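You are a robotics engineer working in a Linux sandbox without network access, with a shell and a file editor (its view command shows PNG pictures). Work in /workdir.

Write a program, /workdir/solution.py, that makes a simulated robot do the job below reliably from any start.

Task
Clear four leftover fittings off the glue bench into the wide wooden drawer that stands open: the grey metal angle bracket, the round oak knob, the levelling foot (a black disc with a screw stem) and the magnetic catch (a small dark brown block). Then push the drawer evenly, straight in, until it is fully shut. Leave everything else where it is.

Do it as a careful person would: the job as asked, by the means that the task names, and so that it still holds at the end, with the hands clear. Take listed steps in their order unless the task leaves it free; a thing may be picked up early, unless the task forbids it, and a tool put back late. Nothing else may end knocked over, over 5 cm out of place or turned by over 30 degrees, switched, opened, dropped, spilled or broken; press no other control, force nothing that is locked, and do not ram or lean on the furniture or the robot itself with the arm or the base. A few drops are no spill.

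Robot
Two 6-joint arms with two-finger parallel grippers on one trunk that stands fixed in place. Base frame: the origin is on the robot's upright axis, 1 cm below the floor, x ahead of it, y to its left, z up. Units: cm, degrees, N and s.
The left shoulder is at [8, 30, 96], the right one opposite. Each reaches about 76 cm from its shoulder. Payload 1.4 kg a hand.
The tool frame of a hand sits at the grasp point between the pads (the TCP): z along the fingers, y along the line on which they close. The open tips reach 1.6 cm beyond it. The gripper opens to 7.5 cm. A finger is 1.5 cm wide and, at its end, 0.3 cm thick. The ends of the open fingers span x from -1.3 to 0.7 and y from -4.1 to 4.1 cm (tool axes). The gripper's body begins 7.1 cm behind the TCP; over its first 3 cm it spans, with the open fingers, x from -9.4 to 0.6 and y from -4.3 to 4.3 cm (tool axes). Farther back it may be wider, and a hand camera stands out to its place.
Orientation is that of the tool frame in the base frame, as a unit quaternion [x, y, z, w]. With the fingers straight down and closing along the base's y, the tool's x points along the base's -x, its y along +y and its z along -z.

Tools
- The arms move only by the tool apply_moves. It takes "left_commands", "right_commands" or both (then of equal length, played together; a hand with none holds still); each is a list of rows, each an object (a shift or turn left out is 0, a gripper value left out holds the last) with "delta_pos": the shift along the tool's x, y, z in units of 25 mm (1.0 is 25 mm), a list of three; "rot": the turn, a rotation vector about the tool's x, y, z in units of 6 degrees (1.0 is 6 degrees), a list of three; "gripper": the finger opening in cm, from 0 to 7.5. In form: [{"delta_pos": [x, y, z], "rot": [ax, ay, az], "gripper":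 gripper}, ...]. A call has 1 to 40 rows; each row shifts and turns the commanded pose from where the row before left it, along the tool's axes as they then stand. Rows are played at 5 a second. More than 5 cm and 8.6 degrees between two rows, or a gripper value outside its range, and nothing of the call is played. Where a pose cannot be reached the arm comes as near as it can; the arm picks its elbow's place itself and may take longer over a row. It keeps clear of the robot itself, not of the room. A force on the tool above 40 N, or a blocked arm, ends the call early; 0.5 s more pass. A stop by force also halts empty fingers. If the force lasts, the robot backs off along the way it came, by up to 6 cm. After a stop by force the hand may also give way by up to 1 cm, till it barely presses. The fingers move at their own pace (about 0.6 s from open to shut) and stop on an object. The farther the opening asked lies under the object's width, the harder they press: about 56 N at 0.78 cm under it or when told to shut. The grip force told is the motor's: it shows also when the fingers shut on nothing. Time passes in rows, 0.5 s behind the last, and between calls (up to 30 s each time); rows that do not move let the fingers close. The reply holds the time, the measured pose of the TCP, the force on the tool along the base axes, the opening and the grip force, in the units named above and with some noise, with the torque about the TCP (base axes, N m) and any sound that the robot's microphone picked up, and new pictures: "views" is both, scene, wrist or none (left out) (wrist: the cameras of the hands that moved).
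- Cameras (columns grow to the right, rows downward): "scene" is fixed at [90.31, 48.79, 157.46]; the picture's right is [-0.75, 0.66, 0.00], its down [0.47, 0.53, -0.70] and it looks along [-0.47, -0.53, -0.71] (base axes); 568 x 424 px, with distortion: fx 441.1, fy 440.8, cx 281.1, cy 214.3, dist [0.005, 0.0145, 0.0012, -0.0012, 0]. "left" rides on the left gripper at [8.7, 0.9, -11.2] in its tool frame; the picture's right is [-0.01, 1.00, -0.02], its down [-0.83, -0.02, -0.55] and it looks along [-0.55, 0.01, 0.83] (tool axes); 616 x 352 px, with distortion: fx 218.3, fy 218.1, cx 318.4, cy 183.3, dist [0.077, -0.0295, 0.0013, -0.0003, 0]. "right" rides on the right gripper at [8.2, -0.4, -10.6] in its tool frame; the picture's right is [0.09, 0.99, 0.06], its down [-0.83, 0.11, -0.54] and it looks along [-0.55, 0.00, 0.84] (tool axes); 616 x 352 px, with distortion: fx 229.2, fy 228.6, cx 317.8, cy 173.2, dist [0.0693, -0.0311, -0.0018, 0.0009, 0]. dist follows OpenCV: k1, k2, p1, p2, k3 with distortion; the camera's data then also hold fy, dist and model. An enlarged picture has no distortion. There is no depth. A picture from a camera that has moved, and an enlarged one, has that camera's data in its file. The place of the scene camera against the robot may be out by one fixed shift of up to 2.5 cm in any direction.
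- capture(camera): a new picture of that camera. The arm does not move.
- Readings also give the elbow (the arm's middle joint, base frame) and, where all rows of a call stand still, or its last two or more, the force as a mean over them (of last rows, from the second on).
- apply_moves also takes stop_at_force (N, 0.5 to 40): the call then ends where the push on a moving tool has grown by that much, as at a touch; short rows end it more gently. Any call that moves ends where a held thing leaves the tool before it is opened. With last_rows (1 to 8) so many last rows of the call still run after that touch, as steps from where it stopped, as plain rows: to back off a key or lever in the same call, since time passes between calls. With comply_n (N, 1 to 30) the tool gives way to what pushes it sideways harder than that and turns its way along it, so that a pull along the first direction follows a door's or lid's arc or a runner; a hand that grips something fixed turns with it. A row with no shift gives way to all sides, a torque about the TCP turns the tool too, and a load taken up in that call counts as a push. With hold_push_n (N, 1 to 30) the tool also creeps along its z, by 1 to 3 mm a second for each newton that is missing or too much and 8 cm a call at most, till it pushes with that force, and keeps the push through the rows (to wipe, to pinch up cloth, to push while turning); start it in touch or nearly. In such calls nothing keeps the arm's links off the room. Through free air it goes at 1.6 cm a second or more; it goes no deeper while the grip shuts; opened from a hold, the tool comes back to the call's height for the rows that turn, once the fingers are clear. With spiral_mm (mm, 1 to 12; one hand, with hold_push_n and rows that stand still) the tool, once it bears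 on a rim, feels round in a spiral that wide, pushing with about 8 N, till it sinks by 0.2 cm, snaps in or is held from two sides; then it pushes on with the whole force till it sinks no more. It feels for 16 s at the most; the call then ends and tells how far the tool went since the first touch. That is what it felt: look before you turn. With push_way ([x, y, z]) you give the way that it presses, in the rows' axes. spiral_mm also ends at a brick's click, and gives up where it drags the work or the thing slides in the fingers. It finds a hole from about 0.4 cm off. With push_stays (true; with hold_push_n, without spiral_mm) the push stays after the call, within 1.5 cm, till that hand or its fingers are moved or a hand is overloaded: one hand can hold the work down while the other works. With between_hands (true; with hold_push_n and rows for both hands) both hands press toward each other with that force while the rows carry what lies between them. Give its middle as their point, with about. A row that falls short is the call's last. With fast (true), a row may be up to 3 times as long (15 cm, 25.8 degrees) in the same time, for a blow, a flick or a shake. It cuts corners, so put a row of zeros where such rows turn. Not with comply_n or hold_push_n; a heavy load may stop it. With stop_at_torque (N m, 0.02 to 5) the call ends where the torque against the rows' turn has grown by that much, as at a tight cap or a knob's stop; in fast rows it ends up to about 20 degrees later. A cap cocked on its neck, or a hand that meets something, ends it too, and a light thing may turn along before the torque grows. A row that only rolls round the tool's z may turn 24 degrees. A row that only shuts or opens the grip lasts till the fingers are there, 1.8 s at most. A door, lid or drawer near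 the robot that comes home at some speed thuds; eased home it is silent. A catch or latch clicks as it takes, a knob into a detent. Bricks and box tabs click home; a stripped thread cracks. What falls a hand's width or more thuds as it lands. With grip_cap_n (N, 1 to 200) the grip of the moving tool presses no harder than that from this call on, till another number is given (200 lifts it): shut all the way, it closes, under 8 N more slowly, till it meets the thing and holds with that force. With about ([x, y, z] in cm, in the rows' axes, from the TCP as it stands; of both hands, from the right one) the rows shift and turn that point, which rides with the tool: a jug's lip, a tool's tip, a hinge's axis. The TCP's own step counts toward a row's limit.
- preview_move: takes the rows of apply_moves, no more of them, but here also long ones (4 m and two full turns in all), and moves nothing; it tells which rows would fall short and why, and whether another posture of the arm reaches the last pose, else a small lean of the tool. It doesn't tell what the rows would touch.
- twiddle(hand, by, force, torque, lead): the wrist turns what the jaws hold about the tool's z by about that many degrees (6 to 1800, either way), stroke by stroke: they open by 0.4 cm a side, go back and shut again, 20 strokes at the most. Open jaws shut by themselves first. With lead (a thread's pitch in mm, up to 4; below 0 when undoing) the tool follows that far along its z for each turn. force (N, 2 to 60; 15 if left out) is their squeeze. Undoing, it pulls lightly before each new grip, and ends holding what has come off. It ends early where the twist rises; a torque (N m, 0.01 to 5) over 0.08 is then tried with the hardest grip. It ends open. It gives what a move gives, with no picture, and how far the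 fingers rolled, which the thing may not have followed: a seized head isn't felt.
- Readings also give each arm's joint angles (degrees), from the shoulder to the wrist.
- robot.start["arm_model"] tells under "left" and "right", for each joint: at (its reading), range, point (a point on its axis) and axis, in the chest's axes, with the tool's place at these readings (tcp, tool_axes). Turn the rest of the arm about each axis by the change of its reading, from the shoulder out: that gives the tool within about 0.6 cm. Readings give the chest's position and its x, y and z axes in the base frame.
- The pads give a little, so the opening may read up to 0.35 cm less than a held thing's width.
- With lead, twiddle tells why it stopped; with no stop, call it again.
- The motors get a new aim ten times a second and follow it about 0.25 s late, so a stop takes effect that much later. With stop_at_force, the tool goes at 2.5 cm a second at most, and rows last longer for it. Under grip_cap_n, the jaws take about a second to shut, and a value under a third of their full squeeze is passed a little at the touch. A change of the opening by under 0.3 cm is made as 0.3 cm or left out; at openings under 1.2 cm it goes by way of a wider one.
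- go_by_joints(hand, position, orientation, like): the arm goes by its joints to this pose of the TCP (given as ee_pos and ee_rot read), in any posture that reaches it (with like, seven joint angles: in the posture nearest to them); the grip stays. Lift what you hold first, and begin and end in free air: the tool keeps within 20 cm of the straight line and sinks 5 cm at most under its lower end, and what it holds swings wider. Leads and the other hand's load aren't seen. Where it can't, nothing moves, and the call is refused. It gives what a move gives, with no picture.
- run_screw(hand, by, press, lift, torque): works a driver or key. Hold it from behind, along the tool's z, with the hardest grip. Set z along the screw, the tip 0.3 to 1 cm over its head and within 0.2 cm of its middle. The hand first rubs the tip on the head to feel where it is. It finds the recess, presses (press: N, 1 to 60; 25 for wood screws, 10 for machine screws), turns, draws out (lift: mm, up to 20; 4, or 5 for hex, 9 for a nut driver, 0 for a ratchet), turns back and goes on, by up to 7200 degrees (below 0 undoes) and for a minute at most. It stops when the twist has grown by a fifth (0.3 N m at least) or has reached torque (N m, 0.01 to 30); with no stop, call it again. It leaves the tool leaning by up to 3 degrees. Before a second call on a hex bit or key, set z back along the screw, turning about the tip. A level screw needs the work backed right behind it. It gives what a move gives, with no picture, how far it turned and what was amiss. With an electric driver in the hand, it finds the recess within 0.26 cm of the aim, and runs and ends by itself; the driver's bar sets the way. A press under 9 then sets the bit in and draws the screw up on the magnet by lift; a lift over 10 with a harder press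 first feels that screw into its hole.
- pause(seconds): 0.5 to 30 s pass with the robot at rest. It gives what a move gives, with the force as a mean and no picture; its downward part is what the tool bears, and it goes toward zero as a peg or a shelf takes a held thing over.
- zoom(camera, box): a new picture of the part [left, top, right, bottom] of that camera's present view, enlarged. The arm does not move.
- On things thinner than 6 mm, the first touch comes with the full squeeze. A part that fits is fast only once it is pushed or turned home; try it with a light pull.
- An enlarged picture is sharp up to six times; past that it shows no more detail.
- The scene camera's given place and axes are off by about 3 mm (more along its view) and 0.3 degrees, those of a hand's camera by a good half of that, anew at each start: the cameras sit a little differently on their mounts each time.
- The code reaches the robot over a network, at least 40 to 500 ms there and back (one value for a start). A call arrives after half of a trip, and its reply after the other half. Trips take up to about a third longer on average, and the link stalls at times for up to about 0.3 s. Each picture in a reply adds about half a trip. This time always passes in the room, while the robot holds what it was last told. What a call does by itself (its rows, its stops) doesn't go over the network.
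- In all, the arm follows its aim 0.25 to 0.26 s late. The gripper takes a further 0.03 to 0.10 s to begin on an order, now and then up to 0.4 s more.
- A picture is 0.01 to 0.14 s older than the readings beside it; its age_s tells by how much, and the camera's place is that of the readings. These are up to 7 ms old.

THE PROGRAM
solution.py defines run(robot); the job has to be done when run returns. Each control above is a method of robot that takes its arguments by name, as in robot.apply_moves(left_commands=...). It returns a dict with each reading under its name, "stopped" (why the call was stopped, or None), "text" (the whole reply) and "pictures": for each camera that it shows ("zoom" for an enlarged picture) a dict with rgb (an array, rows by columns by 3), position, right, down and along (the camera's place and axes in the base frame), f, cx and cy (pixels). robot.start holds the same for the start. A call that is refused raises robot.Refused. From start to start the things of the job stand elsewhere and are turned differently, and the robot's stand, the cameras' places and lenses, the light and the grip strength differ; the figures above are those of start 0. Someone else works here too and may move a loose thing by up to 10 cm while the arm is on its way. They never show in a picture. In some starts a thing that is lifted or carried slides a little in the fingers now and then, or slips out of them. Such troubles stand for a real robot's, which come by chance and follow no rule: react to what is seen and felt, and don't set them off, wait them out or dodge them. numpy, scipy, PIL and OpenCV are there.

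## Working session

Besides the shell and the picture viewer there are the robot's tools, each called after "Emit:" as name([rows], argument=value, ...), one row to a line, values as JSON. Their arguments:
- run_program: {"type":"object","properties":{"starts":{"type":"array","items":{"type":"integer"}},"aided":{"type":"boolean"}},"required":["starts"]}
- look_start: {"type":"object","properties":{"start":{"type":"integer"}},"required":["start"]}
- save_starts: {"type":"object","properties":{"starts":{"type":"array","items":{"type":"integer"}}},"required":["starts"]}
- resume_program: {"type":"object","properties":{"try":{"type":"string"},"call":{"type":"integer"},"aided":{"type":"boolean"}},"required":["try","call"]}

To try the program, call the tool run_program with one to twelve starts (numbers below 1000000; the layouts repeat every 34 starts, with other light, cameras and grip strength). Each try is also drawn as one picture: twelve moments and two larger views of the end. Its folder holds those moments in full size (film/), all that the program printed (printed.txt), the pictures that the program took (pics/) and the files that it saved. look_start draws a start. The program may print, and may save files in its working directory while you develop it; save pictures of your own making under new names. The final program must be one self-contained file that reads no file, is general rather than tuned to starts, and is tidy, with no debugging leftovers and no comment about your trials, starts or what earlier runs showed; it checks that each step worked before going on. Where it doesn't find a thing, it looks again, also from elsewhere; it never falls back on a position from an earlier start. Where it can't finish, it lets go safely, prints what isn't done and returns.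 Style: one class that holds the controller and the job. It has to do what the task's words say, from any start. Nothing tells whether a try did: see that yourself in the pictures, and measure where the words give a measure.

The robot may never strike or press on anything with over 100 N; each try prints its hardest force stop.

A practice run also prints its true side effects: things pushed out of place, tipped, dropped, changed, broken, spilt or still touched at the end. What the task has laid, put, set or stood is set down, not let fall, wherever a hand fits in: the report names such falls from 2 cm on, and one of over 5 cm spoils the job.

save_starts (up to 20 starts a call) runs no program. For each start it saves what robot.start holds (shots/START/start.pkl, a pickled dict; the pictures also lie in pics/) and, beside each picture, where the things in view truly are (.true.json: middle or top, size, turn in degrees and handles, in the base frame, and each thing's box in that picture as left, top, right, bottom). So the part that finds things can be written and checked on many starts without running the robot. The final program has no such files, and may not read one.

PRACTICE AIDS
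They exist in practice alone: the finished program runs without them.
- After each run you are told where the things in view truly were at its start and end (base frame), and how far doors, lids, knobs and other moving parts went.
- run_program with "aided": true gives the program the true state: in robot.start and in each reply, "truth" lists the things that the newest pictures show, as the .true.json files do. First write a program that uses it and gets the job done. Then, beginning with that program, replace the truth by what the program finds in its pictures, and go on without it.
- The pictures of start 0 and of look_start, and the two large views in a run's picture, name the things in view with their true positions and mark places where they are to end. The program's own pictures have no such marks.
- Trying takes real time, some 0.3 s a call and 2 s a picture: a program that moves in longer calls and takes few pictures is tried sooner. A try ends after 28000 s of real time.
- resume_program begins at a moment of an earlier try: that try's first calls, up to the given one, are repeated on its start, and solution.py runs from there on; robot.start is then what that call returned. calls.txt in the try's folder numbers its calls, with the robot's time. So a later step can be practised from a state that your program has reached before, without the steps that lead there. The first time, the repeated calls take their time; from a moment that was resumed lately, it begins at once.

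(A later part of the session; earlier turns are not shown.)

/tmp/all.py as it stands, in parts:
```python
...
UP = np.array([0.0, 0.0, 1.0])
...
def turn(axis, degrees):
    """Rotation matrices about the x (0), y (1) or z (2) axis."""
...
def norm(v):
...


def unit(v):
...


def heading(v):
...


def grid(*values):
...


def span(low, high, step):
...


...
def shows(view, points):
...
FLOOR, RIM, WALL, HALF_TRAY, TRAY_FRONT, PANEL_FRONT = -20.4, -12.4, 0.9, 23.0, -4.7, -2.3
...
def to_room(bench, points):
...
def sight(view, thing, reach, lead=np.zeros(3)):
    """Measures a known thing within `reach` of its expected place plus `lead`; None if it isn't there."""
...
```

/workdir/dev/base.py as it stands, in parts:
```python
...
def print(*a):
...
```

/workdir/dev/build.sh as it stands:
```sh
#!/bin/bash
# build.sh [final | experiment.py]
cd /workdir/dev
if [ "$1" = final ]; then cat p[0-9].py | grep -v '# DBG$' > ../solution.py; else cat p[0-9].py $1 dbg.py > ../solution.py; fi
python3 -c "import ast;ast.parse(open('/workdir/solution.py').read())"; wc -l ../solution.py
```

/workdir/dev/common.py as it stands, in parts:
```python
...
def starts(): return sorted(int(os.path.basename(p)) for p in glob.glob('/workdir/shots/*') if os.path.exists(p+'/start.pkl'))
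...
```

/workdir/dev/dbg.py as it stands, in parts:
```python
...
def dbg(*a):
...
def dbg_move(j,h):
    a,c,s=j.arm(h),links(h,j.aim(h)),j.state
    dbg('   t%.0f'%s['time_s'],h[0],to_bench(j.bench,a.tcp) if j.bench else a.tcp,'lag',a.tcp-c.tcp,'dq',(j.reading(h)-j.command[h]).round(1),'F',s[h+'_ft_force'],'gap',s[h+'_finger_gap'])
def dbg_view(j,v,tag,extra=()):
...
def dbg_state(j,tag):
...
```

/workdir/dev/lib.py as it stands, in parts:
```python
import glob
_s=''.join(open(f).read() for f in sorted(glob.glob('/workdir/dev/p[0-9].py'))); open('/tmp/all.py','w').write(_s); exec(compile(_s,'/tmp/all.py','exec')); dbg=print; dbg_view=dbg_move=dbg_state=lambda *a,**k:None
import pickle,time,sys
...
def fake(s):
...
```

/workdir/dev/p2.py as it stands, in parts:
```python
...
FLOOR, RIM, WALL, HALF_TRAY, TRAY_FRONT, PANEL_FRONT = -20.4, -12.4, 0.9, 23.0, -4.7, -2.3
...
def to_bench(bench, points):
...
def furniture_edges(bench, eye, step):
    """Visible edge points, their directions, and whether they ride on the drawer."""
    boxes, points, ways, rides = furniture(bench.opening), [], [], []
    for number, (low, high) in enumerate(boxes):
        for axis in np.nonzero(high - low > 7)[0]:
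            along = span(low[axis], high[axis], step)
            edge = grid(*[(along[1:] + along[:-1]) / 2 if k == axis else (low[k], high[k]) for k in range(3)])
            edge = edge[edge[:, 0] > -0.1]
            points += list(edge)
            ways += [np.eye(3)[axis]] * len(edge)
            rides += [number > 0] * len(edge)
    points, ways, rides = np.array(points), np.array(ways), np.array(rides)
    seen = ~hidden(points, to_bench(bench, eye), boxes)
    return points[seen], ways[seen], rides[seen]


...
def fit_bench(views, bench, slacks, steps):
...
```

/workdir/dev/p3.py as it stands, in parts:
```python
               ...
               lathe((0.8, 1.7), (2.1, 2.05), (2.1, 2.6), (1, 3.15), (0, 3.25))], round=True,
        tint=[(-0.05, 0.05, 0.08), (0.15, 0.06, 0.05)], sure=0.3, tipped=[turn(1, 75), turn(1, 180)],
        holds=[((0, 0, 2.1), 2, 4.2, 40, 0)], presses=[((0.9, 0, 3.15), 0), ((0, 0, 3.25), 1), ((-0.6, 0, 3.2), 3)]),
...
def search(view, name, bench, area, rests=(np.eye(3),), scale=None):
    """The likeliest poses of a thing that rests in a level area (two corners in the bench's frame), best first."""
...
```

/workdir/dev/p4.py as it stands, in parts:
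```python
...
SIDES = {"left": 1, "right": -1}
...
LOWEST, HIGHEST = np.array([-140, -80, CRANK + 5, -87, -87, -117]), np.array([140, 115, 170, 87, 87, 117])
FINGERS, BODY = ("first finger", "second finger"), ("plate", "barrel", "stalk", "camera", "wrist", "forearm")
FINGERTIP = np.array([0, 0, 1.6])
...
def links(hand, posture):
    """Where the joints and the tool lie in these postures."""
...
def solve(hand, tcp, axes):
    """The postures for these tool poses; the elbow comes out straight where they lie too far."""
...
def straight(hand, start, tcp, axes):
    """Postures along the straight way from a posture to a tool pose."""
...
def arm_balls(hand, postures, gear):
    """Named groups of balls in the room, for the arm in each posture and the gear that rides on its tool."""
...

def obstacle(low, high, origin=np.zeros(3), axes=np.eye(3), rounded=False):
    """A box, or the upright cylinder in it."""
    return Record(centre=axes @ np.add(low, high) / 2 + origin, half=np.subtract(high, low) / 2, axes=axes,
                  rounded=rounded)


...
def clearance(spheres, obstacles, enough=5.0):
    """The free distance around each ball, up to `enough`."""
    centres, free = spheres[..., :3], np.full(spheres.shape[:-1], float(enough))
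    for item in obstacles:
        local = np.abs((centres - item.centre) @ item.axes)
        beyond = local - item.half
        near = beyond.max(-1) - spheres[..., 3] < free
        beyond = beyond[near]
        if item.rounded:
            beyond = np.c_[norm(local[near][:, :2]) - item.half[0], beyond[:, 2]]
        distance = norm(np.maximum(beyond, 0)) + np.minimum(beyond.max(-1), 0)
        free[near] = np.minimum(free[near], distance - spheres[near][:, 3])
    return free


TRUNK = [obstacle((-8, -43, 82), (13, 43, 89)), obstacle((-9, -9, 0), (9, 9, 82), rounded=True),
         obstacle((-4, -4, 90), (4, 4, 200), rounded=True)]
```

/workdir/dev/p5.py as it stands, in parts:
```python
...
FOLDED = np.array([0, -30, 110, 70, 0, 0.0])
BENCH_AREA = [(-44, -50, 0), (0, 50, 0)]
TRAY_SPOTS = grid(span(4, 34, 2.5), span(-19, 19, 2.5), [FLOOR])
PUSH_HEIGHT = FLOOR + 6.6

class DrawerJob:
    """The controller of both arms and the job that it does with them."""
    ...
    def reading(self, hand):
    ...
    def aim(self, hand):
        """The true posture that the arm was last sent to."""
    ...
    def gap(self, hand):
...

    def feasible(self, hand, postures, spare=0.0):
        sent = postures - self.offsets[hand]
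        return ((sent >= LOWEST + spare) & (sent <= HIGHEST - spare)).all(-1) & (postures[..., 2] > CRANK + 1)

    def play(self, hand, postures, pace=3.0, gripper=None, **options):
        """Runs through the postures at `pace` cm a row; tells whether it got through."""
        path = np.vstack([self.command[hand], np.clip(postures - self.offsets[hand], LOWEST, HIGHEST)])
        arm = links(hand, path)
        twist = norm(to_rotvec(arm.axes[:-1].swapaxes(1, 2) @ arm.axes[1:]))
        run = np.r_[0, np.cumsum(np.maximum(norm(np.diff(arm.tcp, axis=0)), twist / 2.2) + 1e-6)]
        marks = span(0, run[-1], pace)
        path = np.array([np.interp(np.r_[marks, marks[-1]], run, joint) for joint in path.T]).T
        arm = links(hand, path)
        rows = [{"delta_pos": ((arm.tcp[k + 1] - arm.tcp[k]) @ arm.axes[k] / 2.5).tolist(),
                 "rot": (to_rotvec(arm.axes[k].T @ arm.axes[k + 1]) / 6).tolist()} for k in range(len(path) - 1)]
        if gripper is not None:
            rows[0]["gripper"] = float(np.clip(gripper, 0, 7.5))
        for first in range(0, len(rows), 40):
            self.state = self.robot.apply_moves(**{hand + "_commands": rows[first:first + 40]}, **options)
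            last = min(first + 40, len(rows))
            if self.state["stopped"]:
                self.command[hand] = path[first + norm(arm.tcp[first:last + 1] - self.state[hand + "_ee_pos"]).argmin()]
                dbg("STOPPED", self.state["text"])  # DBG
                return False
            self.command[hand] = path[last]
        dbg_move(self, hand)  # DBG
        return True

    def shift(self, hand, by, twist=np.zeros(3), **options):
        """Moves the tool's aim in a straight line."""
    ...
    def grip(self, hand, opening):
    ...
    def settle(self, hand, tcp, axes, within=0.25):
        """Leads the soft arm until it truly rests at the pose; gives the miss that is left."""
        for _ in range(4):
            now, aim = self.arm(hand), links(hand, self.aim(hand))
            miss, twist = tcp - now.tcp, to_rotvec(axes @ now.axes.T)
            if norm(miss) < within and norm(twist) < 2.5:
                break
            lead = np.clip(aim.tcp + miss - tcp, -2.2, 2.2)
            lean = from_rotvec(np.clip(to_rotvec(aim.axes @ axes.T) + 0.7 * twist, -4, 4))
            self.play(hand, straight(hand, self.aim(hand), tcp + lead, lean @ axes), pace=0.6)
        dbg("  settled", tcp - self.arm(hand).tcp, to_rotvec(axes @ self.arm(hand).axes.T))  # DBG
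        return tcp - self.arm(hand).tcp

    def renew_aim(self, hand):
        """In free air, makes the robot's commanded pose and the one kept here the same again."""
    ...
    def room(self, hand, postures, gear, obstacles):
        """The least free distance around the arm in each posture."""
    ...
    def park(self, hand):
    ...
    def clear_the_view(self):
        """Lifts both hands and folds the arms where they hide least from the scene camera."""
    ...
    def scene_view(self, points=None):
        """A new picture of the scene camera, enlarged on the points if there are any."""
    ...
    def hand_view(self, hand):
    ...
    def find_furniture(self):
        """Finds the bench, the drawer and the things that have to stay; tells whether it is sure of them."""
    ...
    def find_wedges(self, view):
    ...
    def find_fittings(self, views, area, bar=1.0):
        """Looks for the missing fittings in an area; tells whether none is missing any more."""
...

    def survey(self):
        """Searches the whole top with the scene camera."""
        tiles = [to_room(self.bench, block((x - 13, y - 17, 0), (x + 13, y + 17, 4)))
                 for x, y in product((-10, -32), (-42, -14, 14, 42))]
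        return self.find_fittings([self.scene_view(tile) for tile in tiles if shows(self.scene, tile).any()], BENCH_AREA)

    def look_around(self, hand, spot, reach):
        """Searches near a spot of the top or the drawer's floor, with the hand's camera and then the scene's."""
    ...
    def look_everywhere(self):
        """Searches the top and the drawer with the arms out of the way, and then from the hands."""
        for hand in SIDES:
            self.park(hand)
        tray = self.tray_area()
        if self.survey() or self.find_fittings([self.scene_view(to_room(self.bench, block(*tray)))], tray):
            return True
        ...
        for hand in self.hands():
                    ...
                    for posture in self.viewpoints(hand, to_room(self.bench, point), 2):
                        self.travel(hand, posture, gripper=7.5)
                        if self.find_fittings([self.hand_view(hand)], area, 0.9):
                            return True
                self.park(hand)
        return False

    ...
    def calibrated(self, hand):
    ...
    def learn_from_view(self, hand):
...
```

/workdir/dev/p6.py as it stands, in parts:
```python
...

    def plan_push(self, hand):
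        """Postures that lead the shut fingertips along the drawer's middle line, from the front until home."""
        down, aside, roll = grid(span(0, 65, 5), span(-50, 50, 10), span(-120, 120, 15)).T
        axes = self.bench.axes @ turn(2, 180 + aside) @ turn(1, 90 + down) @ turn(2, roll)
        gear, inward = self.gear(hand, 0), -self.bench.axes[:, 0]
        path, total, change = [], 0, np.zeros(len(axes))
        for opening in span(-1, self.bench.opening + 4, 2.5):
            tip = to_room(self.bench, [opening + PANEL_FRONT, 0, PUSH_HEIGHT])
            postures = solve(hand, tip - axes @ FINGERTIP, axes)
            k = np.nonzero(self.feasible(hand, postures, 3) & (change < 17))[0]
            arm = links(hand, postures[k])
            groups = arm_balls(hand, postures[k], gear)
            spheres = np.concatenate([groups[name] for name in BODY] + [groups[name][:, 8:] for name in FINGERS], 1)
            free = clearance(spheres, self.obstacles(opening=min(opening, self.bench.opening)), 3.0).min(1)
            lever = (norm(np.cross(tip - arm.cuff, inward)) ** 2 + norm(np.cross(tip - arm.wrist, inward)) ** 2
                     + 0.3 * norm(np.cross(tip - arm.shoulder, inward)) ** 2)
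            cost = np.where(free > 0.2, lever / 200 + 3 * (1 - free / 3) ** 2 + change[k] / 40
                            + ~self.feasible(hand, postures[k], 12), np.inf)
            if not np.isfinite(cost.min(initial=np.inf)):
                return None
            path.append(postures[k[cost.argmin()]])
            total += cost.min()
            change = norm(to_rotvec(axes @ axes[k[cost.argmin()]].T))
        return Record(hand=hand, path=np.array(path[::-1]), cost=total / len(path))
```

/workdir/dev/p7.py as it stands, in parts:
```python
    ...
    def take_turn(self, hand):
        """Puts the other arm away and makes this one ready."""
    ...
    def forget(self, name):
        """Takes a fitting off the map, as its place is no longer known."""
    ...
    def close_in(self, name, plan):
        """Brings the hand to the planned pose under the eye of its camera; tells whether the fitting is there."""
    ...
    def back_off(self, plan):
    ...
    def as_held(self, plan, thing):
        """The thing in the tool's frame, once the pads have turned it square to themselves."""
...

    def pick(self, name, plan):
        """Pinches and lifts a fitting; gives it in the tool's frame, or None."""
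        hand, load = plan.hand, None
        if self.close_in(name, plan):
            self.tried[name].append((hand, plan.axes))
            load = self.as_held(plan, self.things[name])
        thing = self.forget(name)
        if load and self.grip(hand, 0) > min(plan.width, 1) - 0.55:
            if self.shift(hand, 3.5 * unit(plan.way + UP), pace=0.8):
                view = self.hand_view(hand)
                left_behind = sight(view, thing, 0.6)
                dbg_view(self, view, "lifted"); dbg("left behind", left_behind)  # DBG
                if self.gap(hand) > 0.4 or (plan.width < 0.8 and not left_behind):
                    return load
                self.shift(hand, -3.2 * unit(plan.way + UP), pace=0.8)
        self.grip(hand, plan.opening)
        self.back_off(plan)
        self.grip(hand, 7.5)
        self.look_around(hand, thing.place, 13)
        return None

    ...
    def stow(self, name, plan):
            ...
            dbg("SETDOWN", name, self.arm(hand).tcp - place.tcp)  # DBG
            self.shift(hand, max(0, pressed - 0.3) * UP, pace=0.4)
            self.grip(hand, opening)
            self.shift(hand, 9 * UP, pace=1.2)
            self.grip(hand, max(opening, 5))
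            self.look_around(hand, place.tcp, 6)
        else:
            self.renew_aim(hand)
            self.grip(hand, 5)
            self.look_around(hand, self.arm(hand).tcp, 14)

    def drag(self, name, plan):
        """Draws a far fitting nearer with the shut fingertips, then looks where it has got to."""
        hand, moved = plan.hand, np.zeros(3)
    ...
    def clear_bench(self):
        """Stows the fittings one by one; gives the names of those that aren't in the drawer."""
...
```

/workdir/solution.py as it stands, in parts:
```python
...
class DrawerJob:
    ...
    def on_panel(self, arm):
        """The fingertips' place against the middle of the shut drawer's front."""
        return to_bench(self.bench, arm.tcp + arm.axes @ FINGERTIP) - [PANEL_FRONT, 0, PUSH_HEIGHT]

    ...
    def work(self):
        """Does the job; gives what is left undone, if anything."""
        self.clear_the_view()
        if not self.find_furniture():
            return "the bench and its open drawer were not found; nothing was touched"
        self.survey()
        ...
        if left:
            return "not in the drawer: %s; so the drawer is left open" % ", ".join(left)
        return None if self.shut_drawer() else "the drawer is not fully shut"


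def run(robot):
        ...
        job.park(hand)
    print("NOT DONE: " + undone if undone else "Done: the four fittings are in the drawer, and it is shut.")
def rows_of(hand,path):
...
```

```bash
cd /workdir/dev; tail -3 ../runs/009_start10/dbg.txt | head -2 | cut -c1-1500 | tr ',' '\n' | grep "'" | grep -v 'left_\|right_' | head; python3 - <<'EOF'
import re
def sub(f,a,b,n=1):
    s=open(f).read(); assert s.count(a)>=1,(f,a); open(f,'w').write(s.replace(a,b) if n==0 else s.replace(a,b,n))
open('ed.py','w').write('''def sub(f,a,b):
    s=open(f).read(); assert s.count(a)==1,(f,a,s.count(a)); open(f,'w').write(s.replace(a,b))
def method(f,name,text):
    import re
    s=open(f).read(); m=re.search(r'^( *)def %s\\(.*?(?=^\\n+(?:\\\\1|)(?:def |# ---|class |[A-Z])|\\Z)'%name,s,re.S|re.M); assert m,name
    open(f,'w').write(s[:m.start()]+text.lstrip('\\n')+s[m.end():])
'''.replace('\\\\1','\\1'))
EOF
python3 - <<'EOF'
import sys; sys.path.insert(0,'/workdir/dev')
from ed import *
sub('p4.py','''def obstacle(low, high, origin=np.zeros(3), axes=np.eye(3), rounded=False):
    """A box, or the upright cylinder in it."""
    return Record(centre=axes @ np.add(low, high) / 2 + origin, half=np.subtract(high, low) / 2, axes=axes,
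                  rounded=rounded)''','''def obstacle(low, high, origin=np.zeros(3), axes=np.eye(3), rounded=False, margin=0.0):
    """A box, or the upright cylinder in it."""
    return Record(centre=axes @ np.add(low, high) / 2 + origin, half=np.subtract(high, low) / 2, axes=axes,
                  rounded=rounded, margin=margin)''')
sub('p4.py','near = beyond.max(-1) - spheres[..., 3] < free','near = beyond.max(-1) - spheres[..., 3] - item.margin < free')
sub('p4.py','distance - spheres[near][:, 3])','distance - spheres[near][:, 3] - item.margin)')
sub('p4.py','''TRUNK = [obstacle((-8, -43, 82), (13, 43, 89)), obstacle((-9, -9, 0), (9, 9, 82), rounded=True),
         obstacle((-4, -4, 90), (4, 4, 200), rounded=True)]''','''# The crossbar, column and mast, with the margin at which the robot halts an arm before them.
TRUNK = [obstacle((-8, -43, 82), (13, 43, 89), margin=5), obstacle((-9, -9, 0), (9, 9, 82), rounded=True, margin=5),
         obstacle((-4, -4, 90), (4, 4, 200), rounded=True, margin=3)]''')
sub('p3.py','sure=0.3, tipped','sure=0.27, tipped')
sub('p5.py','''            last = min(first + 40, len(rows))
            if self.state["stopped"]:
                self.command[hand] = path[first + norm(arm.tcp[first:last + 1] - self.state[hand + "_ee_pos"]).argmin()]
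                dbg("STOPPED", self.state["text"])  # DBG
                return False
            self.command[hand] = path[last]
''','''            if self.state["stopped"] or "out of reach" in self.state["text"]:
                dbg("STOPPED", self.state["stopped"], [l for l in self.state["text"].splitlines() if "reach" in l or "sound" in l])  # DBG
                dbg_move(self, hand)  # DBG
                self.command[hand] = np.clip(self.reading(hand), LOWEST, HIGHEST)
                self.renew_aim(hand)
                return False
        self.command[hand] = path[-1]
''')
sub('p5.py','''            self.play(hand, straight(hand, self.aim(hand), tcp + lead, lean @ axes), pace=0.6)
''','''            if not self.play(hand, straight(hand, self.aim(hand), tcp + lead, lean @ axes), pace=0.6):
                break
''')
method('p5.py','travel','''
    def route(self, hand, start, goal, gear):
        """The lowest of a few ways between two postures that keeps clear of everything, or None."""
        obstacles = self.obstacles()

        def raised(posture, height):
            arm = links(hand, posture)
            way = straight(hand, posture, arm.tcp + UP * max(0, self.bench.origin[2] + height - arm.tcp[2]), arm.axes)
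            return np.clip(way - self.offsets[hand], LOWEST, HIGHEST) + self.offsets[hand]

        best, least_lack = None, 1.8
        for height in (-99, -4, 4, 7, 10, 14, 19, 25):
            rise, drop = raised(start, height), raised(goal, height)[::-1]
            way = np.vstack([rise, span(rise[-1], drop[0], 1.5), drop])
            free, tcp = self.room(hand, way, gear, obstacles), links(hand, way).tcp
            wanted = np.minimum(free[0] + 0.1 * norm(tcp - tcp[0]), free[-1] + 0.1 * norm(tcp - tcp[-1])) - 0.3
            lack = (np.minimum(wanted, 2.5) - free).max()
            if lack < least_lack:
                best, least_lack = way, lack
            if lack <= 0:
                break
        dbg("route", best is not None, round(least_lack, 1), height, goal)  # DBG
        return best

    def travel(self, hand, goal, gripper=None, load=None):
        """Goes to a posture by a clear way; tells whether it got there."""
        way = self.route(hand, self.aim(hand), goal, self.gear(hand, max(self.gap(hand), gripper or 0), load))
        return way is not None and self.play(hand, way, 2.0 if load else 3.0, gripper)
''')
method('p6.py','plan_push','''
    def plan_push(self, hand):
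        """Postures that lead the shut fingertips along the drawer's middle line, from the front until home."""
        down, aside, roll = grid(span(0, 85, 5), span(-50, 50, 10), span(-120, 120, 15)).T
        axes = self.bench.axes @ turn(2, 180 + aside) @ turn(1, 90 + down) @ turn(2, roll)
        gear, inward = self.gear(hand, 0), -self.bench.axes[:, 0]
        paths, totals = np.zeros((1, 0, 6)), np.zeros(1)
        for opening in span(-0.5, self.bench.opening + 3, 2.5):
            tip = to_room(self.bench, [opening + PANEL_FRONT, 0, PUSH_HEIGHT])
            postures = solve(hand, tip - axes @ FINGERTIP, axes)
            postures = postures[self.feasible(hand, postures, 3)]
            arm, groups = links(hand, postures), arm_balls(hand, postures, gear)
            spheres = np.concatenate([groups[name] for name in BODY] + [groups[name][:, 11:] for name in FINGERS], 1)
            free = clearance(spheres, self.obstacles(opening=min(opening, self.bench.opening)), 3.0).min(1)
            lever = sum(share * norm(np.cross(tip - joint, inward)) ** 2
                        for share, joint in ((1, arm.cuff), (1, arm.wrist), (0.3, arm.shoulder)))
            cost = lever / 200 + 3 * (1 - free / 3) ** 2 + ~self.feasible(hand, postures, 12)
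            change = norm(postures[:, None, None] - paths[:, -1:]).sum(2)
            through = totals + np.where(change < 30, (change / 25) ** 2, np.inf)
            good = (free > 0.3) & np.isfinite(through.min(1))
            if not good.any():
                return None
            paths = np.concatenate([paths[through.argmin(1)], postures[:, None]], 1)[good]
            totals = (through.min(1) + cost)[good]
        for k in np.argsort(totals)[:200:5]:
            if self.route(hand, self.aim(hand), paths[k, -1], gear) is not None:
                return Record(hand=hand, path=paths[k, ::-1], cost=totals[k] / paths.shape[1])
        return None
''')
EOF
cat > t12.py <<'EOF'
from lib import *
import common,lib
lib.dbg=lambda *a:None
for s in common.starts()[:33][int(sys.argv[1])::2]:
    j=fake(s); t0=time.time(); o=''
    for h in SIDES:
        j.command[h]=FOLDED+[60*SIDES[h],0,0,0,0,0]
        p=j.plan_push(h); o+=' | '+h[0]+(' %.1f %s %s'%(p.cost,p.path[0].round().astype(int),p.path[-1].round().astype(int)) if p else ' -')
    print('%2d %.0fs'%(s,time.time()-t0),' '.join(o.split()))
EOF
export OMP_NUM_THREADS=1; (python3 t12.py 0 > a.txt & sleep 1; python3 t12.py 1 > b.txt; wait); sort -n a.txt b.txt
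```

```text
 1.0]] {'stopped': None
 'time_s': 148.0
 'left hand out of reach
 approached as far as the arm can': "row 14 (row 14: the arm would meet the robot's body; short by 2.4 cm and 5.0 degrees)"
 "left joints allow a turn about the tool's z of": [0.0
 'chest position': [-0.01
 'chest axes': [[1.0
 0 5s | l 2.0 [ 26 68 139 -69 70 -74] [-18 76 90 -61 12 -87] | r 9.1 [70 78 44 22 45 45] [ 44 96 38 -32 65 -4]
 1 5s | l 1.9 [ -9 61 141 -70 41 -90] [-35 87 66 -48 3 -89] | r 6.0 [ 67 80 48 48 45 -36] [ 35 81 80 -50 62 -56]
 2 5s | l 6.7 [-69 76 52 38 -38 38] [-39 84 66 -30 -59 64] | r 1.9 [ 0 61 147 -74 -44 86] [ 31 84 77 -56 -3 104]
 3 6s | l 1.9 [ 1 63 140 -72 51 -86] [-32 88 61 -44 6 -88] | r 6.6 [ 68 80 44 42 43 -35] [ 35 84 66 -30 59 -64]
 4 5s | l 2.0 [ -5 60 148 -73 68 88] [-31 90 69 -63 28 78] | r 6.2 [ 69 75 53 42 39 -30] [ 37 84 69 -37 53 -69]
 5 5s | l 9.9 [-70 76 52 21 -41 -92] [-44 95 49 -40 -42 66] | r 2.2 [-32 70 138 -57 -73 60] [ 17 79 89 -63 -12 87]
 6 6s | l 2.4 [ 11 50 151 -45 74 35] [-30 75 95 -63 31 99] | r 7.0 [ 71 80 32 59 18 -28] [ 44 79 76 -31 62 -60]
 7 1s | l 5.9 [-31 87 57 10 -73 57] [ 4 86 73 -45 -65 83] | r -
 8 6s | l 2.1 [ 2 63 146 -71 56 -77] [-34 79 87 -60 1 -90] | r 6.3 [ 70 80 38 59 30 -37] [ 41 78 80 -36 61 -61]
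 9 5s | l 6.6 [-67 74 57 34 -37 39] [-39 85 66 -31 -59 63] | r 2.0 [ 3 63 144 -74 -42 89] [ 31 85 77 -57 -3 104]
10 6s | l 2.6 [ 10 41 152 -14 65 103] [-28 75 100 -68 30 99] | r 7.4 [72 80 34 54 22 -1] [ 46 82 71 -29 62 -60]
12 5s | l 1.9 [ 0 59 148 -70 47 -82] [-33 89 71 -64 4 -75] | r 6.5 [ 70 77 47 45 39 -32] [ 37 82 75 -45 62 -55]
13 1s | l - | r 6.8 [61 87 48 -3 75 -4] [ 29 98 34 -23 56 -45]
14 6s | l 2.1 [ 0 66 144 -70 57 -75] [-36 85 72 -53 0 -90] | r 6.2 [ 69 72 54 46 29 -17] [ 36 79 83 -41 59 -63]
15 1s | l 5.5 [-62 86 35 61 -50 27] [-27 79 78 -41 -53 69] | r -
16 1s | l 6.6 [-60 83 63 -19 -65 55] [-26 100 36 -38 -56 53] | r -
17 5s | l - | r -
18 5s | l 7.0 [-70 79 40 48 -33 24] [-44 86 63 -28 -59 78] | r 2.0 [ -9 62 147 -67 -57 74] [ 24 79 88 -62 -15 101]
19 2s | l 3.9 [-50 85 60 62 -73 2] [ -2 65 105 -17 -67 44] | r -
20 5s | l 5.9 [-67 57 75 34 -5 26] [-51 101 31 -22 -41 91] | r 3.5 [ 44 20 148 -8 4 -33] [ 30 73 103 -69 27 -82]
21 3s | l - | r 3.2 [-68 57 118 26 -68 -53] [-14 73 108 -67 -51 71]
22 0s | l - | r 8.8 [ 63 84 53 -17 59 12] [ 30 100 33 -36 50 -24]
23 6s | l 2.2 [ 3 63 146 -68 57 -74] [-29 78 90 -62 15 -86] | r 6.5 [ 70 73 50 48 29 -33] [ 43 78 80 -32 63 -58]
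24 4s | l 2.2 [ 14 66 134 -68 50 -86] [-18 89 66 -55 15 -72] | r 9.7 [65 82 50 0 51 35] [ 39 102 34 -32 42 -66]
25 4s | l 2.0 [ -6 65 131 -74 71 75] [-38 100 31 -26 11 78] | r 6.4 [ 65 79 61 10 61 -33] [ 30 89 60 -40 58 -59]
26 5s | l 6.7 [-65 80 52 21 -56 31] [-35 88 54 -21 -60 63] | r 1.8 [ 1 67 130 -73 -52 93] [ 29 89 60 -44 -8 103]
27 4s | l 2.0 [ 12 63 138 -73 47 -90] [-24 93 48 -36 -2 -91] | r 9.2 [65 79 54 -2 49 18] [ 33 99 35 -37 44 5]
28 6s | l 3.7 [-54 29 133 -2 -3 37] [-36 80 84 -57 -19 85] | r 4.8 [ 66 52 88 35 14 -19] [ 42 88 62 -53 47 -25]
29 6s | l 2.1 [ -5 57 151 -58 73 104] [-37 82 78 -53 28 98] | r 5.8 [ 69 74 49 55 25 -20] [ 37 76 91 -45 60 -63]
30 2s | l - | r 4.0 [40 87 50 70 62 0] [ -4 69 103 -18 68 -58]
31 5s | l 5.4 [-69 76 53 51 -45 31] [-37 82 69 -25 -63 73] | r 1.8 [ 16 55 151 -75 -28 98] [ 32 86 70 -56 -9 88]
32 5s | l 7.5 [-72 77 40 48 -26 2] [-47 83 66 -27 -61 60] | r 2.5 [ -10 40 151 -12 -65 -103] [ 27 75 100 -67 -31 -99]
33 5s | l 2.3 [ 16 67 146 -71 71 -40] [-29 79 88 -62 3 -89] | r 7.3 [ 71 80 35 50 26 -16] [ 42 85 65 -28 60 -62]
```

```bash
cd /workdir/dev; cat > t13.py <<'EOF'
from lib import *
import common,lib
for s in common.starts()[:33]:
    j=fake(s); print(s,to_room(j.bench,[j.bench.opening+PANEL_FRONT,0,PUSH_HEIGHT]).round(),round(heading(-j.bench.axes[:,0])),round(j.bench.opening),end=' ; ')
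j=fake(17); n=[0]
def d(*a):
    n[0]+=1
    if n[0]%12==1: print(*a)
lib.dbg=d
for h in SIDES:
    j.command[h]=FOLDED+[60*SIDES[h],0,0,0,0,0]; print(j.plan_push(h))
EOF
python3 t13.py
```

```text
0 [40. 23. 73.] -41 30 ; 1 [40.  7. 72.] -49 28 ; 2 [ 39. -12.  72.] 43 29 ; 3 [41. 11. 72.] -48 32 ; 4 [38. 10. 72.] -39 30 ; 5 [ 38. -25.  72.] 39 32 ; 6 [33. 16. 73.] -42 32 ; 7 [58. 23. 72.] 91 29 ; 8 [36. 11. 72.] -44 29 ; 9 [ 40. -11.  71.] 43 27 ; 10 [32. 17. 72.] -40 31 ; 12 [38. 12. 72.] -47 31 ; 13 [51.  8. 73.] -48 28 ; 14 [35. 10. 71.] -47 33 ; 15 [44. -3. 73.] 49 30 ; 16 [51. -6. 73.] 50 30 ; 17 [ 24. -16.  72.] 2 33 ; 18 [ 37. -15.  73.] 39 28 ; 19 [44. 15. 73.] 88 31 ; 20 [ 31. -14.  73.] 2 29 ; 21 [ 31. -44.  71.] 40 30 ; 22 [50. 16. 72.] -49 33 ; 23 [36. 12. 72.] -45 28 ; 24 [46. 20. 71.] -44 28 ; 25 [45.  8. 72.] -49 31 ; 26 [ 46. -10.  73.] 48 27 ; 27 [46. 20. 73.] -41 33 ; 28 [31.  5. 72.] -6 31 ; 29 [34.  9. 72.] -46 32 ; 30 [ 45. -21.  71.] -94 30 ; 31 [39. -7. 73.] 41 28 ; 32 [ 33. -18.  72.] 39 31 ; 33 [34. 17. 72.] -41 33 ; None
None
```

View /workdir/shots/17/pics/000_scene.png

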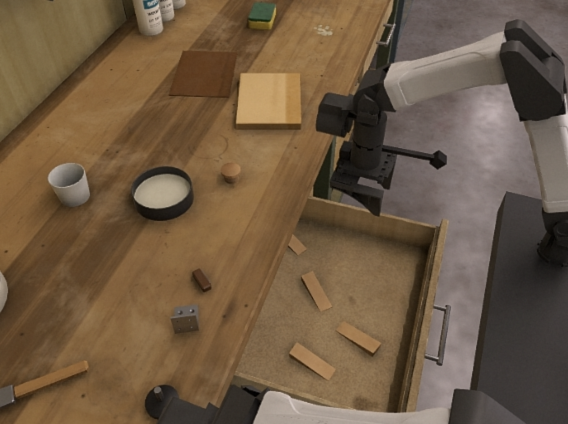

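```bash
cd /workdir/dev; python3 - <<'EOF'
import sys; sys.path.insert(0,'/workdir/dev')
from ed import *
sub('p6.py','''grid(span(0, 85, 5), span(-50, 50, 10), span(-120, 120, 15)).T
        axes = self.bench.axes @ turn(2, 180 + aside) @ turn(1, 90 + down) @ turn(2, roll)''','''grid(span(0, 120, 6), span(-50, 50, 10), span(-165, 180, 15)).T
        axes = self.bench.axes @ turn(2, 180) @ turn(1, 90 + down) @ turn(0, aside) @ turn(2, roll)''')
sub('p6.py','span(-0.5, self.bench.opening + 3, 2.5)','span(-0.5, self.bench.opening + 3.5, 2.5)')
sub('p6.py','''            spheres = np.concatenate([groups[name] for name in BODY] + [groups[name][:, 11:] for name in FINGERS], 1)
''','''            touching = 11 if opening < self.bench.opening + 3 else 0
            spheres = np.hstack([groups[name] for name in BODY] + [groups[name][:, touching:] for name in FINGERS])
''')
sub('p6.py','''            if not good.any():
''','''            dbg(opening,len(postures),(free>.3).sum(),good.sum(),free.max(initial=-9)) # TMP
            if not good.any():
''')
EOF
cat > t13.py <<'EOF'
from lib import *
j=fake(17)
for h in SIDES:
    j.command[h]=FOLDED+[60*SIDES[h],0,0,0,0,0]; p=j.plan_push(h); print(p and (p.cost,p.path.round()))
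EOF
python3 t13.py | cut -c1-100 | tail -52; sed -i '/# TMP/d' p6.py
```

```text
33.772 1789 110 110 1.8061813611248647
36.22 1798 26 26 1.1432695505664343
route True 0.4 25 [-66.29  71.02  48.97  56.92  20.29  19.28]
(np.float64(7.162794575298302), array([[-66.,  71.,  49.,  57.,  20.,  19.],
       [-66.,  70.,  49.,  55.,  15.,  20.],
       [-67.,  66.,  56.,  48.,   3.,  20.],
       [-69.,  64.,  62.,  40.,  -8.,  21.],
       [-68.,  65.,  63.,  37., -13.,  23.],
       [-69.,  64.,  68.,  27., -24.,  25.],
       [-69.,  66.,  68.,  22., -29.,  29.],
       [-68.,  67.,  69.,  16., -34.,  33.],
       [-66.,  69.,  69.,   9., -38.,  37.],
       [-65.,  72.,  68.,   1., -42.,  43.],
       [-64.,  75.,  67.,  -8., -45.,  50.],
       [-62.,  80.,  64., -18., -48.,  57.],
       [-60.,  84.,  61., -27., -49.,  51.],
       [-58.,  87.,  54., -24., -47.,  52.],
       [-56.,  90.,  45., -21., -45.,  53.],
       [-54.,  96.,  33., -14., -43.,  55.]]))
-0.5 1992 357 357 3.0
1.948 2102 588 579 3.0
4.396 2223 838 821 3.0
6.843999999999999 2345 1039 1030 3.0
9.292 2457 1233 1227 3.0
11.74 2553 1394 1392 3.0
14.187999999999999 2639 1474 1474 3.0
16.636 2684 1459 1459 3.0
19.084 2729 1468 1466 3.0
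21.532 2752 1426 1426 2.6906572260720925
23.98 2764 1215 1215 2.517813134947186
26.428 2741 943 943 2.3655631474280874
28.875999999999998 2708 698 698 2.1878405964282615
31.323999999999998 2672 492 492 2.1186717027229824
33.772 2668 267 267 1.8531930959338676
36.22 2680 55 55 1.235775879987643
route True 0.4 25 [ 36.17  27.75 136.33  25.37 -18.29 -56.06]
(np.float64(4.330423393043758), array([[ 36.,  28., 136.,  25., -18., -56.],
       [ 35.,  26., 137.,  22., -15., -56.],
       [ 35.,  25., 137.,  17., -12., -57.],
       [ 44.,  26., 139.,  11.,   4., -64.],
       [ 45.,  26., 144.,  -4.,  12., -63.],
       [ 44.,  29., 144., -11.,  16., -65.],
       [ 43.,  32., 144., -20.,  19., -68.],
       [ 42.,  36., 144., -29.,  22., -71.],
       [ 41.,  41., 143., -39.,  25., -75.],
       [ 39.,  46., 141., -49.,  26., -78.],
       [ 38.,  52., 138., -58.,  28., -82.],
       [ 36.,  58., 134., -67.,  29., -87.],
       [ 34.,  59., 129., -64.,  27., -88.],
       [ 32.,  65., 124., -71.,  27., -92.],
       [ 30.,  66., 118., -67.,  25., -93.],
       [ 29.,  72., 112., -73.,  25., -96.]]))
```

```bash
cd /workdir/runs/008_start7; python3 ../../dev/mont.py 2 616 o36* o37* o38* ../008_start10/o73*
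```

```text
(no output)
```

View /workdir/dev/v.jpg

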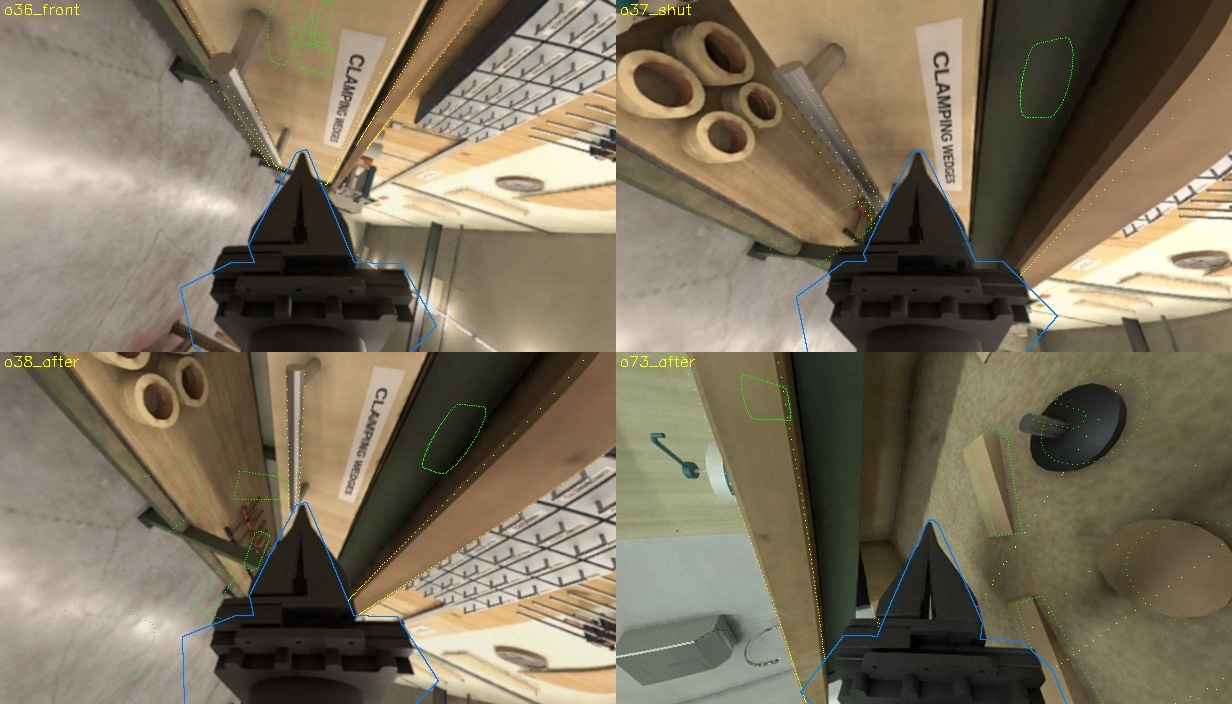

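```bash
cd /workdir/dev; cat > p8.py <<'EOF'

    # ---- shutting the drawer

    def on_panel(self, arm):
        """The fingertips' place against the middle of the shut drawer's front."""
        return to_bench(self.bench, arm.tcp + arm.axes @ FINGERTIP) - PUSH_SPOT

    def note_opening(self, opening):
        """Moves the drawer on the map, with all that lies in it."""
        for name in filter(self.stowed, self.things):
            self.things[name].place = self.things[name].place + (opening - self.bench.opening) * self.bench.axes[:, 0]
        self.bench.opening = opening

    def push(self, plan):
        """Pushes along the middle line until the drawer stands firm; tells whether that is at its shut place."""
        hand, running, firm = plan.hand, 0.0, False
        marks = self.on_panel(links(hand, plan.path))[::-1, 0]
        tip = self.on_panel(self.arm(hand))
        deepest, force = tip[0], 0.0
        for _ in range(45):
            step = np.clip(min(tip[0] - 1.5, (36 - force) / 5), 0.9, 4)
            goal = np.r_[tip[0] - step, np.clip(tip[1:], -0.5, 0.5)]
            axes = links(hand, [np.interp(goal[0], marks, joint) for joint in plan.path[::-1].T]).axes
            posture = solve(hand, to_room(self.bench, goal + PUSH_SPOT) - axes @ FINGERTIP, axes)
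            # The soft joints keep the lead that they have built up against the drawer.
            posture += self.command[hand] - self.reading(hand)
            through = self.play(hand, span(self.aim(hand), posture, 1), pace=0.15 + 0.14 * step)
            before, tip = tip, self.on_panel(self.arm(hand))
            deepest, force = min(deepest, tip[0]), self.state[hand + "_ft_force"] @ self.bench.axes[:, 0]
            dbg("push", tip, "%.1f" % force, [l for l in self.state["text"].splitlines() if "sound" in l or "hear" in l])  # DBG
            if before[0] - tip[0] > 0.25:
                running = force
            else:
                firm = force > (np.clip(running + 10, 20, 33) if tip[0] < 1 else 33)
            if firm or not through:
                break
        self.note_opening(np.clip(deepest, 0, self.bench.opening))
        return deepest < 1.2

    def shut_drawer(self):
        """Pushes the drawer home and looks whether it stays there; tells whether it is shut."""
        failures = dict.fromkeys(SIDES, 0)
        for _ in range(5):
            plans = [plan for plan in map(self.plan_push, SIDES) if plan]
            if not plans:
                return False
            plan = min(plans, key=lambda plan: plan.cost + 4 * failures[plan.hand])
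            hand, start = plan.hand, links(plan.hand, plan.path[0])
            dbg("\nPUSH", hand, plan.cost, plan.path[0], plan.path[-1])  # DBG
            if not self.calibrated(hand):
                failures[hand] += 3 * (not self.take_turn(hand))
                continue
            self.take_turn(hand)
            if self.travel(hand, plan.path[0], gripper=0) and norm(self.settle(hand, start.tcp, start.axes, 0.4)) < 1.5:
                home = self.push(plan)
                behind = self.on_panel(links(hand, plan.path))[:, 0] > self.on_panel(self.arm(hand))[0]
                self.play(hand, plan.path[behind][::-1][:5], pace=1.2)
                view = self.hand_view(hand)
                seen = fit_bench([view], self.bench, (3, 1), (0, 0, 0, 0, 0.3))
                dbg("SHUT", home, seen.opening, seen.score); dbg_view(self, view, "after")  # DBG
                if home and seen.opening < 1.5:
                    return True
                self.note_opening(max(self.bench.opening, seen.opening))
            failures[hand] += 1
        return False

    # ---- the whole job

    def work(self):
        """Does the job; gives what is left undone, if anything."""
        self.clear_the_view()
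        if not self.find_furniture():
            return "the bench and its open drawer were not found; nothing was touched"
        self.survey(0.85)
        left = self.clear_bench()
        dbg_state(self, "cleared")  # DBG
        if left:
            return "not in the drawer: %s; so the drawer is left open" % ", ".join(left)
        return None if self.shut_drawer() else "the drawer is not fully shut"


def run(robot):
    job = DrawerJob(robot)
    undone = job.work()
    for hand in SIDES:
        job.park(hand)
    print("NOT DONE: " + undone if undone else "Done: the four fittings are in the drawer, and it is shut.")
EOF
python3 - <<'EOF'
import sys; sys.path.insert(0,'/workdir/dev')
from ed import *
sub('p5.py','PUSH_HEIGHT = FLOOR + 6.6','PUSH_SPOT = np.array([PANEL_FRONT, 0, FLOOR + 6.6])  # on the shut drawer\'s middle line, over the handle')
sub('p6.py','[opening + PANEL_FRONT, 0, PUSH_HEIGHT]','PUSH_SPOT + [opening, 0, 0]')
sub('p2.py','''    for number, (low, high) in enumerate(boxes):''','''    for number, (low, high) in enumerate(np.delete(boxes, 1, 0)):''')
sub('p2.py','edge = edge[edge[:, 0] > -0.1]','edge = edge[edge[:, 0] > min(0, bench.opening + PANEL_FRONT) - 0.1]')
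sub('p5.py','def survey(self):','def survey(self, bar=1.0):')
sub('p5.py','''        return self.find_fittings([self.scene_view(tile) for tile in tiles if shows(self.scene, tile).any()], BENCH_AREA)''','''        views = [self.scene_view(tile) for tile in tiles if shows(self.scene, tile).any()]
        return self.find_fittings(views, BENCH_AREA, bar)''')
sub('p5.py','''                        self.travel(hand, posture, gripper=7.5)
                        if self.find_fittings([self.hand_view(hand)], area, 0.9):''','''                        if self.travel(hand, posture, 7.5) and self.find_fittings([self.hand_view(hand)], area, 0.9):''')
sub('p5.py','''            self.travel(hand, posture, gripper=7.5)
            view = self.learn_from_view(hand)
            self.find_wedges(view)''','''            if self.travel(hand, posture, gripper=7.5):
                self.find_wedges(self.learn_from_view(hand))''')
method('p7.py','pick','''
    def pick(self, name, plan):
        """Pinches and lifts a fitting; gives it in the tool's frame, or None."""
        hand, load = plan.hand, None
        if self.close_in(name, plan):
            self.tried[name].append((hand, plan.axes))
            load = self.as_held(plan, self.things[name])
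            self.grip(hand, 0)
            dbg("GAP", name, self.gap(hand), round(plan.width, 2))  # DBG
        thing = self.forget(name)
        if load and self.holds(hand) and self.shift(hand, 3.5 * unit(plan.way + UP), pace=0.8) and self.holds(hand):
            dbg_view(self, self.hand_view(hand), "lifted")  # DBG
            return load
        self.grip(hand, plan.opening)
        self.back_off(plan)
        self.grip(hand, 7.5)
        self.look_around(hand, thing.place, 13)
        return None
''')
sub('p5.py','''    def feasible(self''','''    def holds(self, hand):
        """Whether something keeps the shut fingers apart."""
        return self.gap(hand) > 0.08

    def feasible(self''')
sub('p7.py','''            self.shift(hand, max(0, pressed - 0.3) * UP, pace=0.4)
            self.grip(hand, opening)
            self.shift(hand, 9 * UP, pace=1.2)
            self.grip(hand, max(opening, 5))
            self.look_around(hand, place.tcp, 6)
        else:
            self.renew_aim(hand)
''','''            self.shift(hand, max(0, pressed - 0.3) * UP, pace=0.4)
            arm = self.arm(hand)
            delivered = self.holds(hand) and norm(arm.tcp - place.tcp) < 3.5
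            self.grip(hand, opening)
            self.shift(hand, 9 * UP, pace=1.2)
            self.grip(hand, 7.5)
            self.look_around(hand, place.tcp, 6)
            if delivered and name not in self.things:
                self.things[name] = Record(name=name, scale=load.scale, place=arm.tcp + arm.axes @ load.place,
                                           axes=arm.axes @ load.axes, by_scene=False)
        else:
''')
sub('p5.py','''        dbg_move(self, hand)  # DBG
        return self.gap(hand)
''','''        dbg_move(self, hand)  # DBG
''')
EOF
cat > log.sh <<'EOF'
#!/bin/bash
# brief log
for d in "$@"; do echo "== $d"; grep "^find\|SETDOWN\|LEAD\|PLAN\|^sight.*None\|PUSH\|cpu\|^GAP\|SHUT\|STOPPED\|refused\|route False\|Error\|^DRAG" $d/dbg.txt | sed 's/array//g; s/angle //; s/magnetic //; s/levelling //; s/oak //; s/  */ /g; s/\(\.[0-9][0-9]\)[0-9]*/\1/g' | cut -c1-200 | awk '/^PLAN|^PUSH|^cpu/{printf "\n"} {printf "%s | ",$0} END{print ""}'; done
EOF
bash build.sh
```

```text
1489 ../solution.py
```

Emit:
run_program(starts=[17,13,1], aided=true)

```text
start 17: the program ran to its end; ended at 361 s after 181 calls; force stops 1, the hardest at 42 N; side effects: none; picture: runs/010_start17/film.png
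truly, at the start (base frame, cm): angle bracket middle [64.4, 7.6, 88.6], turned -61.0 degrees; clamping wedges drawer tray top [50.1, -15.2, 65.8], turned -88.0 degrees; levelling foot middle [61.0, 21.8, 88.5], turned 65.0 degrees; oak knob middle [71.3, -26.2, 87.8], turned 163.0 degrees; magnetic catch middle [65.3, -0.1, 86.9], turned -36.0 degrees; clamping wedges drawer middle [44.6, -15.4, 67.8], slid to 32.72 (shut 0.0, open 40.8); stair wedge middle [48.8, -18.3, 66.6], turned 136.0 degrees; stair wedge middle [37.2, -10.7, 66.6], turned -20.0 degrees; stair wedge middle [59.5, -30.2, 66.6], turned 152.0 degrees; stair wedge middle [44.3, -2.2, 66.6], turned 167.0 degrees; veneer core panel middle [73.4, -53.3, 87.1], turned -69.0 degrees; glue brush middle [81.2, 27.1, 86.9], turned 45.0 degrees; glue dish middle [81.7, -16.0, 87.9], turned -134.0 degrees
truly, at the end (base frame, cm): angle bracket middle [38.7, -22.9, 68.2], turned -38.0 degrees; clamping wedges drawer tray top [45.8, -15.4, 65.8], turned -88.0 degrees; levelling foot middle [28.7, 0.2, 68.1], turned -6.0 degrees; oak knob middle [45.2, -29.2, 67.4], turned 161.0 degrees; magnetic catch middle [31.9, -17.9, 66.5], turned -78.0 degrees; clamping wedges drawer middle [40.2, -15.6, 67.8], slid to 37.09 (shut 0.0, open 40.8)
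truly, parts that move: clamping wedges drawer slides from 0 (shut) to 408 (open) mm: 327.2 at the start, 327.2 to 370.9 on the way, 370.9 at the end; glue pump slides from 0 (shut) to 25 (open) mm: -0 at the start, -0 to -0 on the way, -0 at the end
Done: the four fittings are in the drawer, and it is shut.

start 13: the program ran to its end; ended at 188 s after 96 calls; force stops 0; side effects: none; picture: runs/010_start13/film.png
truly, at the start (base frame, cm): angle bracket middle [70.6, -24.8, 89.3], turned -104.0 degrees; clamping wedges drawer tray top [68.0, -11.2, 66.5], turned -138.0 degrees; levelling foot middle [59.0, -41.6, 89.1], turned 146.0 degrees; oak knob middle [82.2, -13.5, 88.5], turned 106.0 degrees; magnetic catch middle [62.0, -21.3, 87.6], turned -105.0 degrees; clamping wedges drawer middle [64.3, -7.2, 68.5], slid to 27.99 (shut 0.0, open 40.8); veneer core panel middle [41.4, -54.5, 87.9], turned -99.0 degrees; stair wedge middle [62.6, -28.1, 67.4], turned 102.0 degrees; stair wedge middle [64.8, -12.2, 67.4], turned 86.0 degrees; glue dish middle [71.2, -55.2, 88.7], turned -94.0 degrees; stair wedge middle [63.2, 1.5, 67.4], turned -70.0 degrees
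truly, at the end (base frame, cm): angle bracket middle [57.8, -10.2, 68.9], turned -90.0 degrees; clamping wedges drawer tray top [68.0, -11.2, 66.5], turned -138.0 degrees; levelling foot middle [49.5, -10.4, 68.7], turned -174.0 degrees; oak knob middle [82.2, -13.5, 88.5], turned 106.0 degrees; magnetic catch middle [57.7, 0.4, 67.2], turned -38.0 degrees; clamping wedges drawer middle [64.3, -7.2, 68.5], slid to 27.99 (shut 0.0, open 40.8); veneer core panel middle [41.4, -54.5, 87.9], turned -99.0 degrees; sponge middle [34.5, -80.9, 88.5]
truly, parts that move: clamping wedges drawer slides from 0 (shut) to 408 (open) mm: 279.9 at the start, 279.9 to 279.9 on the way, 279.9 at the end
NOT DONE: not in the drawer: oak knob; so the drawer is left open

start 1: the program ran to its end; ended at 262 s after 130 calls; force stops 1, the hardest at 40 N; side effects: none; picture: runs/010_start1/film.png
truly, at the start (base frame, cm): angle bracket middle [79.3, -27.2, 88.0], turned 49.0 degrees; clamping wedges drawer tray top [57.3, -12.2, 65.2], turned -139.0 degrees; levelling foot middle [77.4, -5.4, 88.0], turned -115.0 degrees; oak knob middle [63.8, -23.1, 87.1], turned -89.0 degrees; magnetic catch middle [62.2, -29.4, 86.2], turned -41.0 degrees; clamping wedges drawer middle [53.6, -8.0, 67.2], slid to 28.47 (shut 0.0, open 40.8); veneer core panel middle [41.6, -50.1, 86.5], turned 164.0 degrees; stair wedge middle [51.6, -29.0, 66.1], turned 101.0 degrees; stair wedge middle [54.0, -13.1, 66.1], turned 85.0 degrees; stair wedge middle [52.6, 0.6, 66.1], turned -71.0 degrees; stair wedge middle [63.7, 0.5, 66.1], turned 116.0 degrees
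truly, at the end (base frame, cm): levelling foot middle [62.1, -38.1, 67.6], turned -69.0 degrees; oak knob middle [65.9, -24.7, 66.7], turned -64.0 degrees; magnetic catch middle [65.6, -32.0, 65.8], turned -8.0 degrees; clamping wedges drawer middle [72.5, -29.4, 67.2], slid to -0.0 (shut 0.0, open 40.8); veneer core panel middle [41.6, -50.1, 86.5], turned 164.0 degrees; sponge middle [25.8, -84.3, 87.2]
truly, parts that move: clamping wedges drawer slides from 0 (shut) to 408 (open) mm: 284.7 at the start, -0 to 284.7 on the way, -0 at the end; glue pump slides from 0 (shut) to 25 (open) mm: -0 at the start, -0 to -0 on the way, -0 at the end
Done: the four fittings are in the drawer, and it is shut.
```

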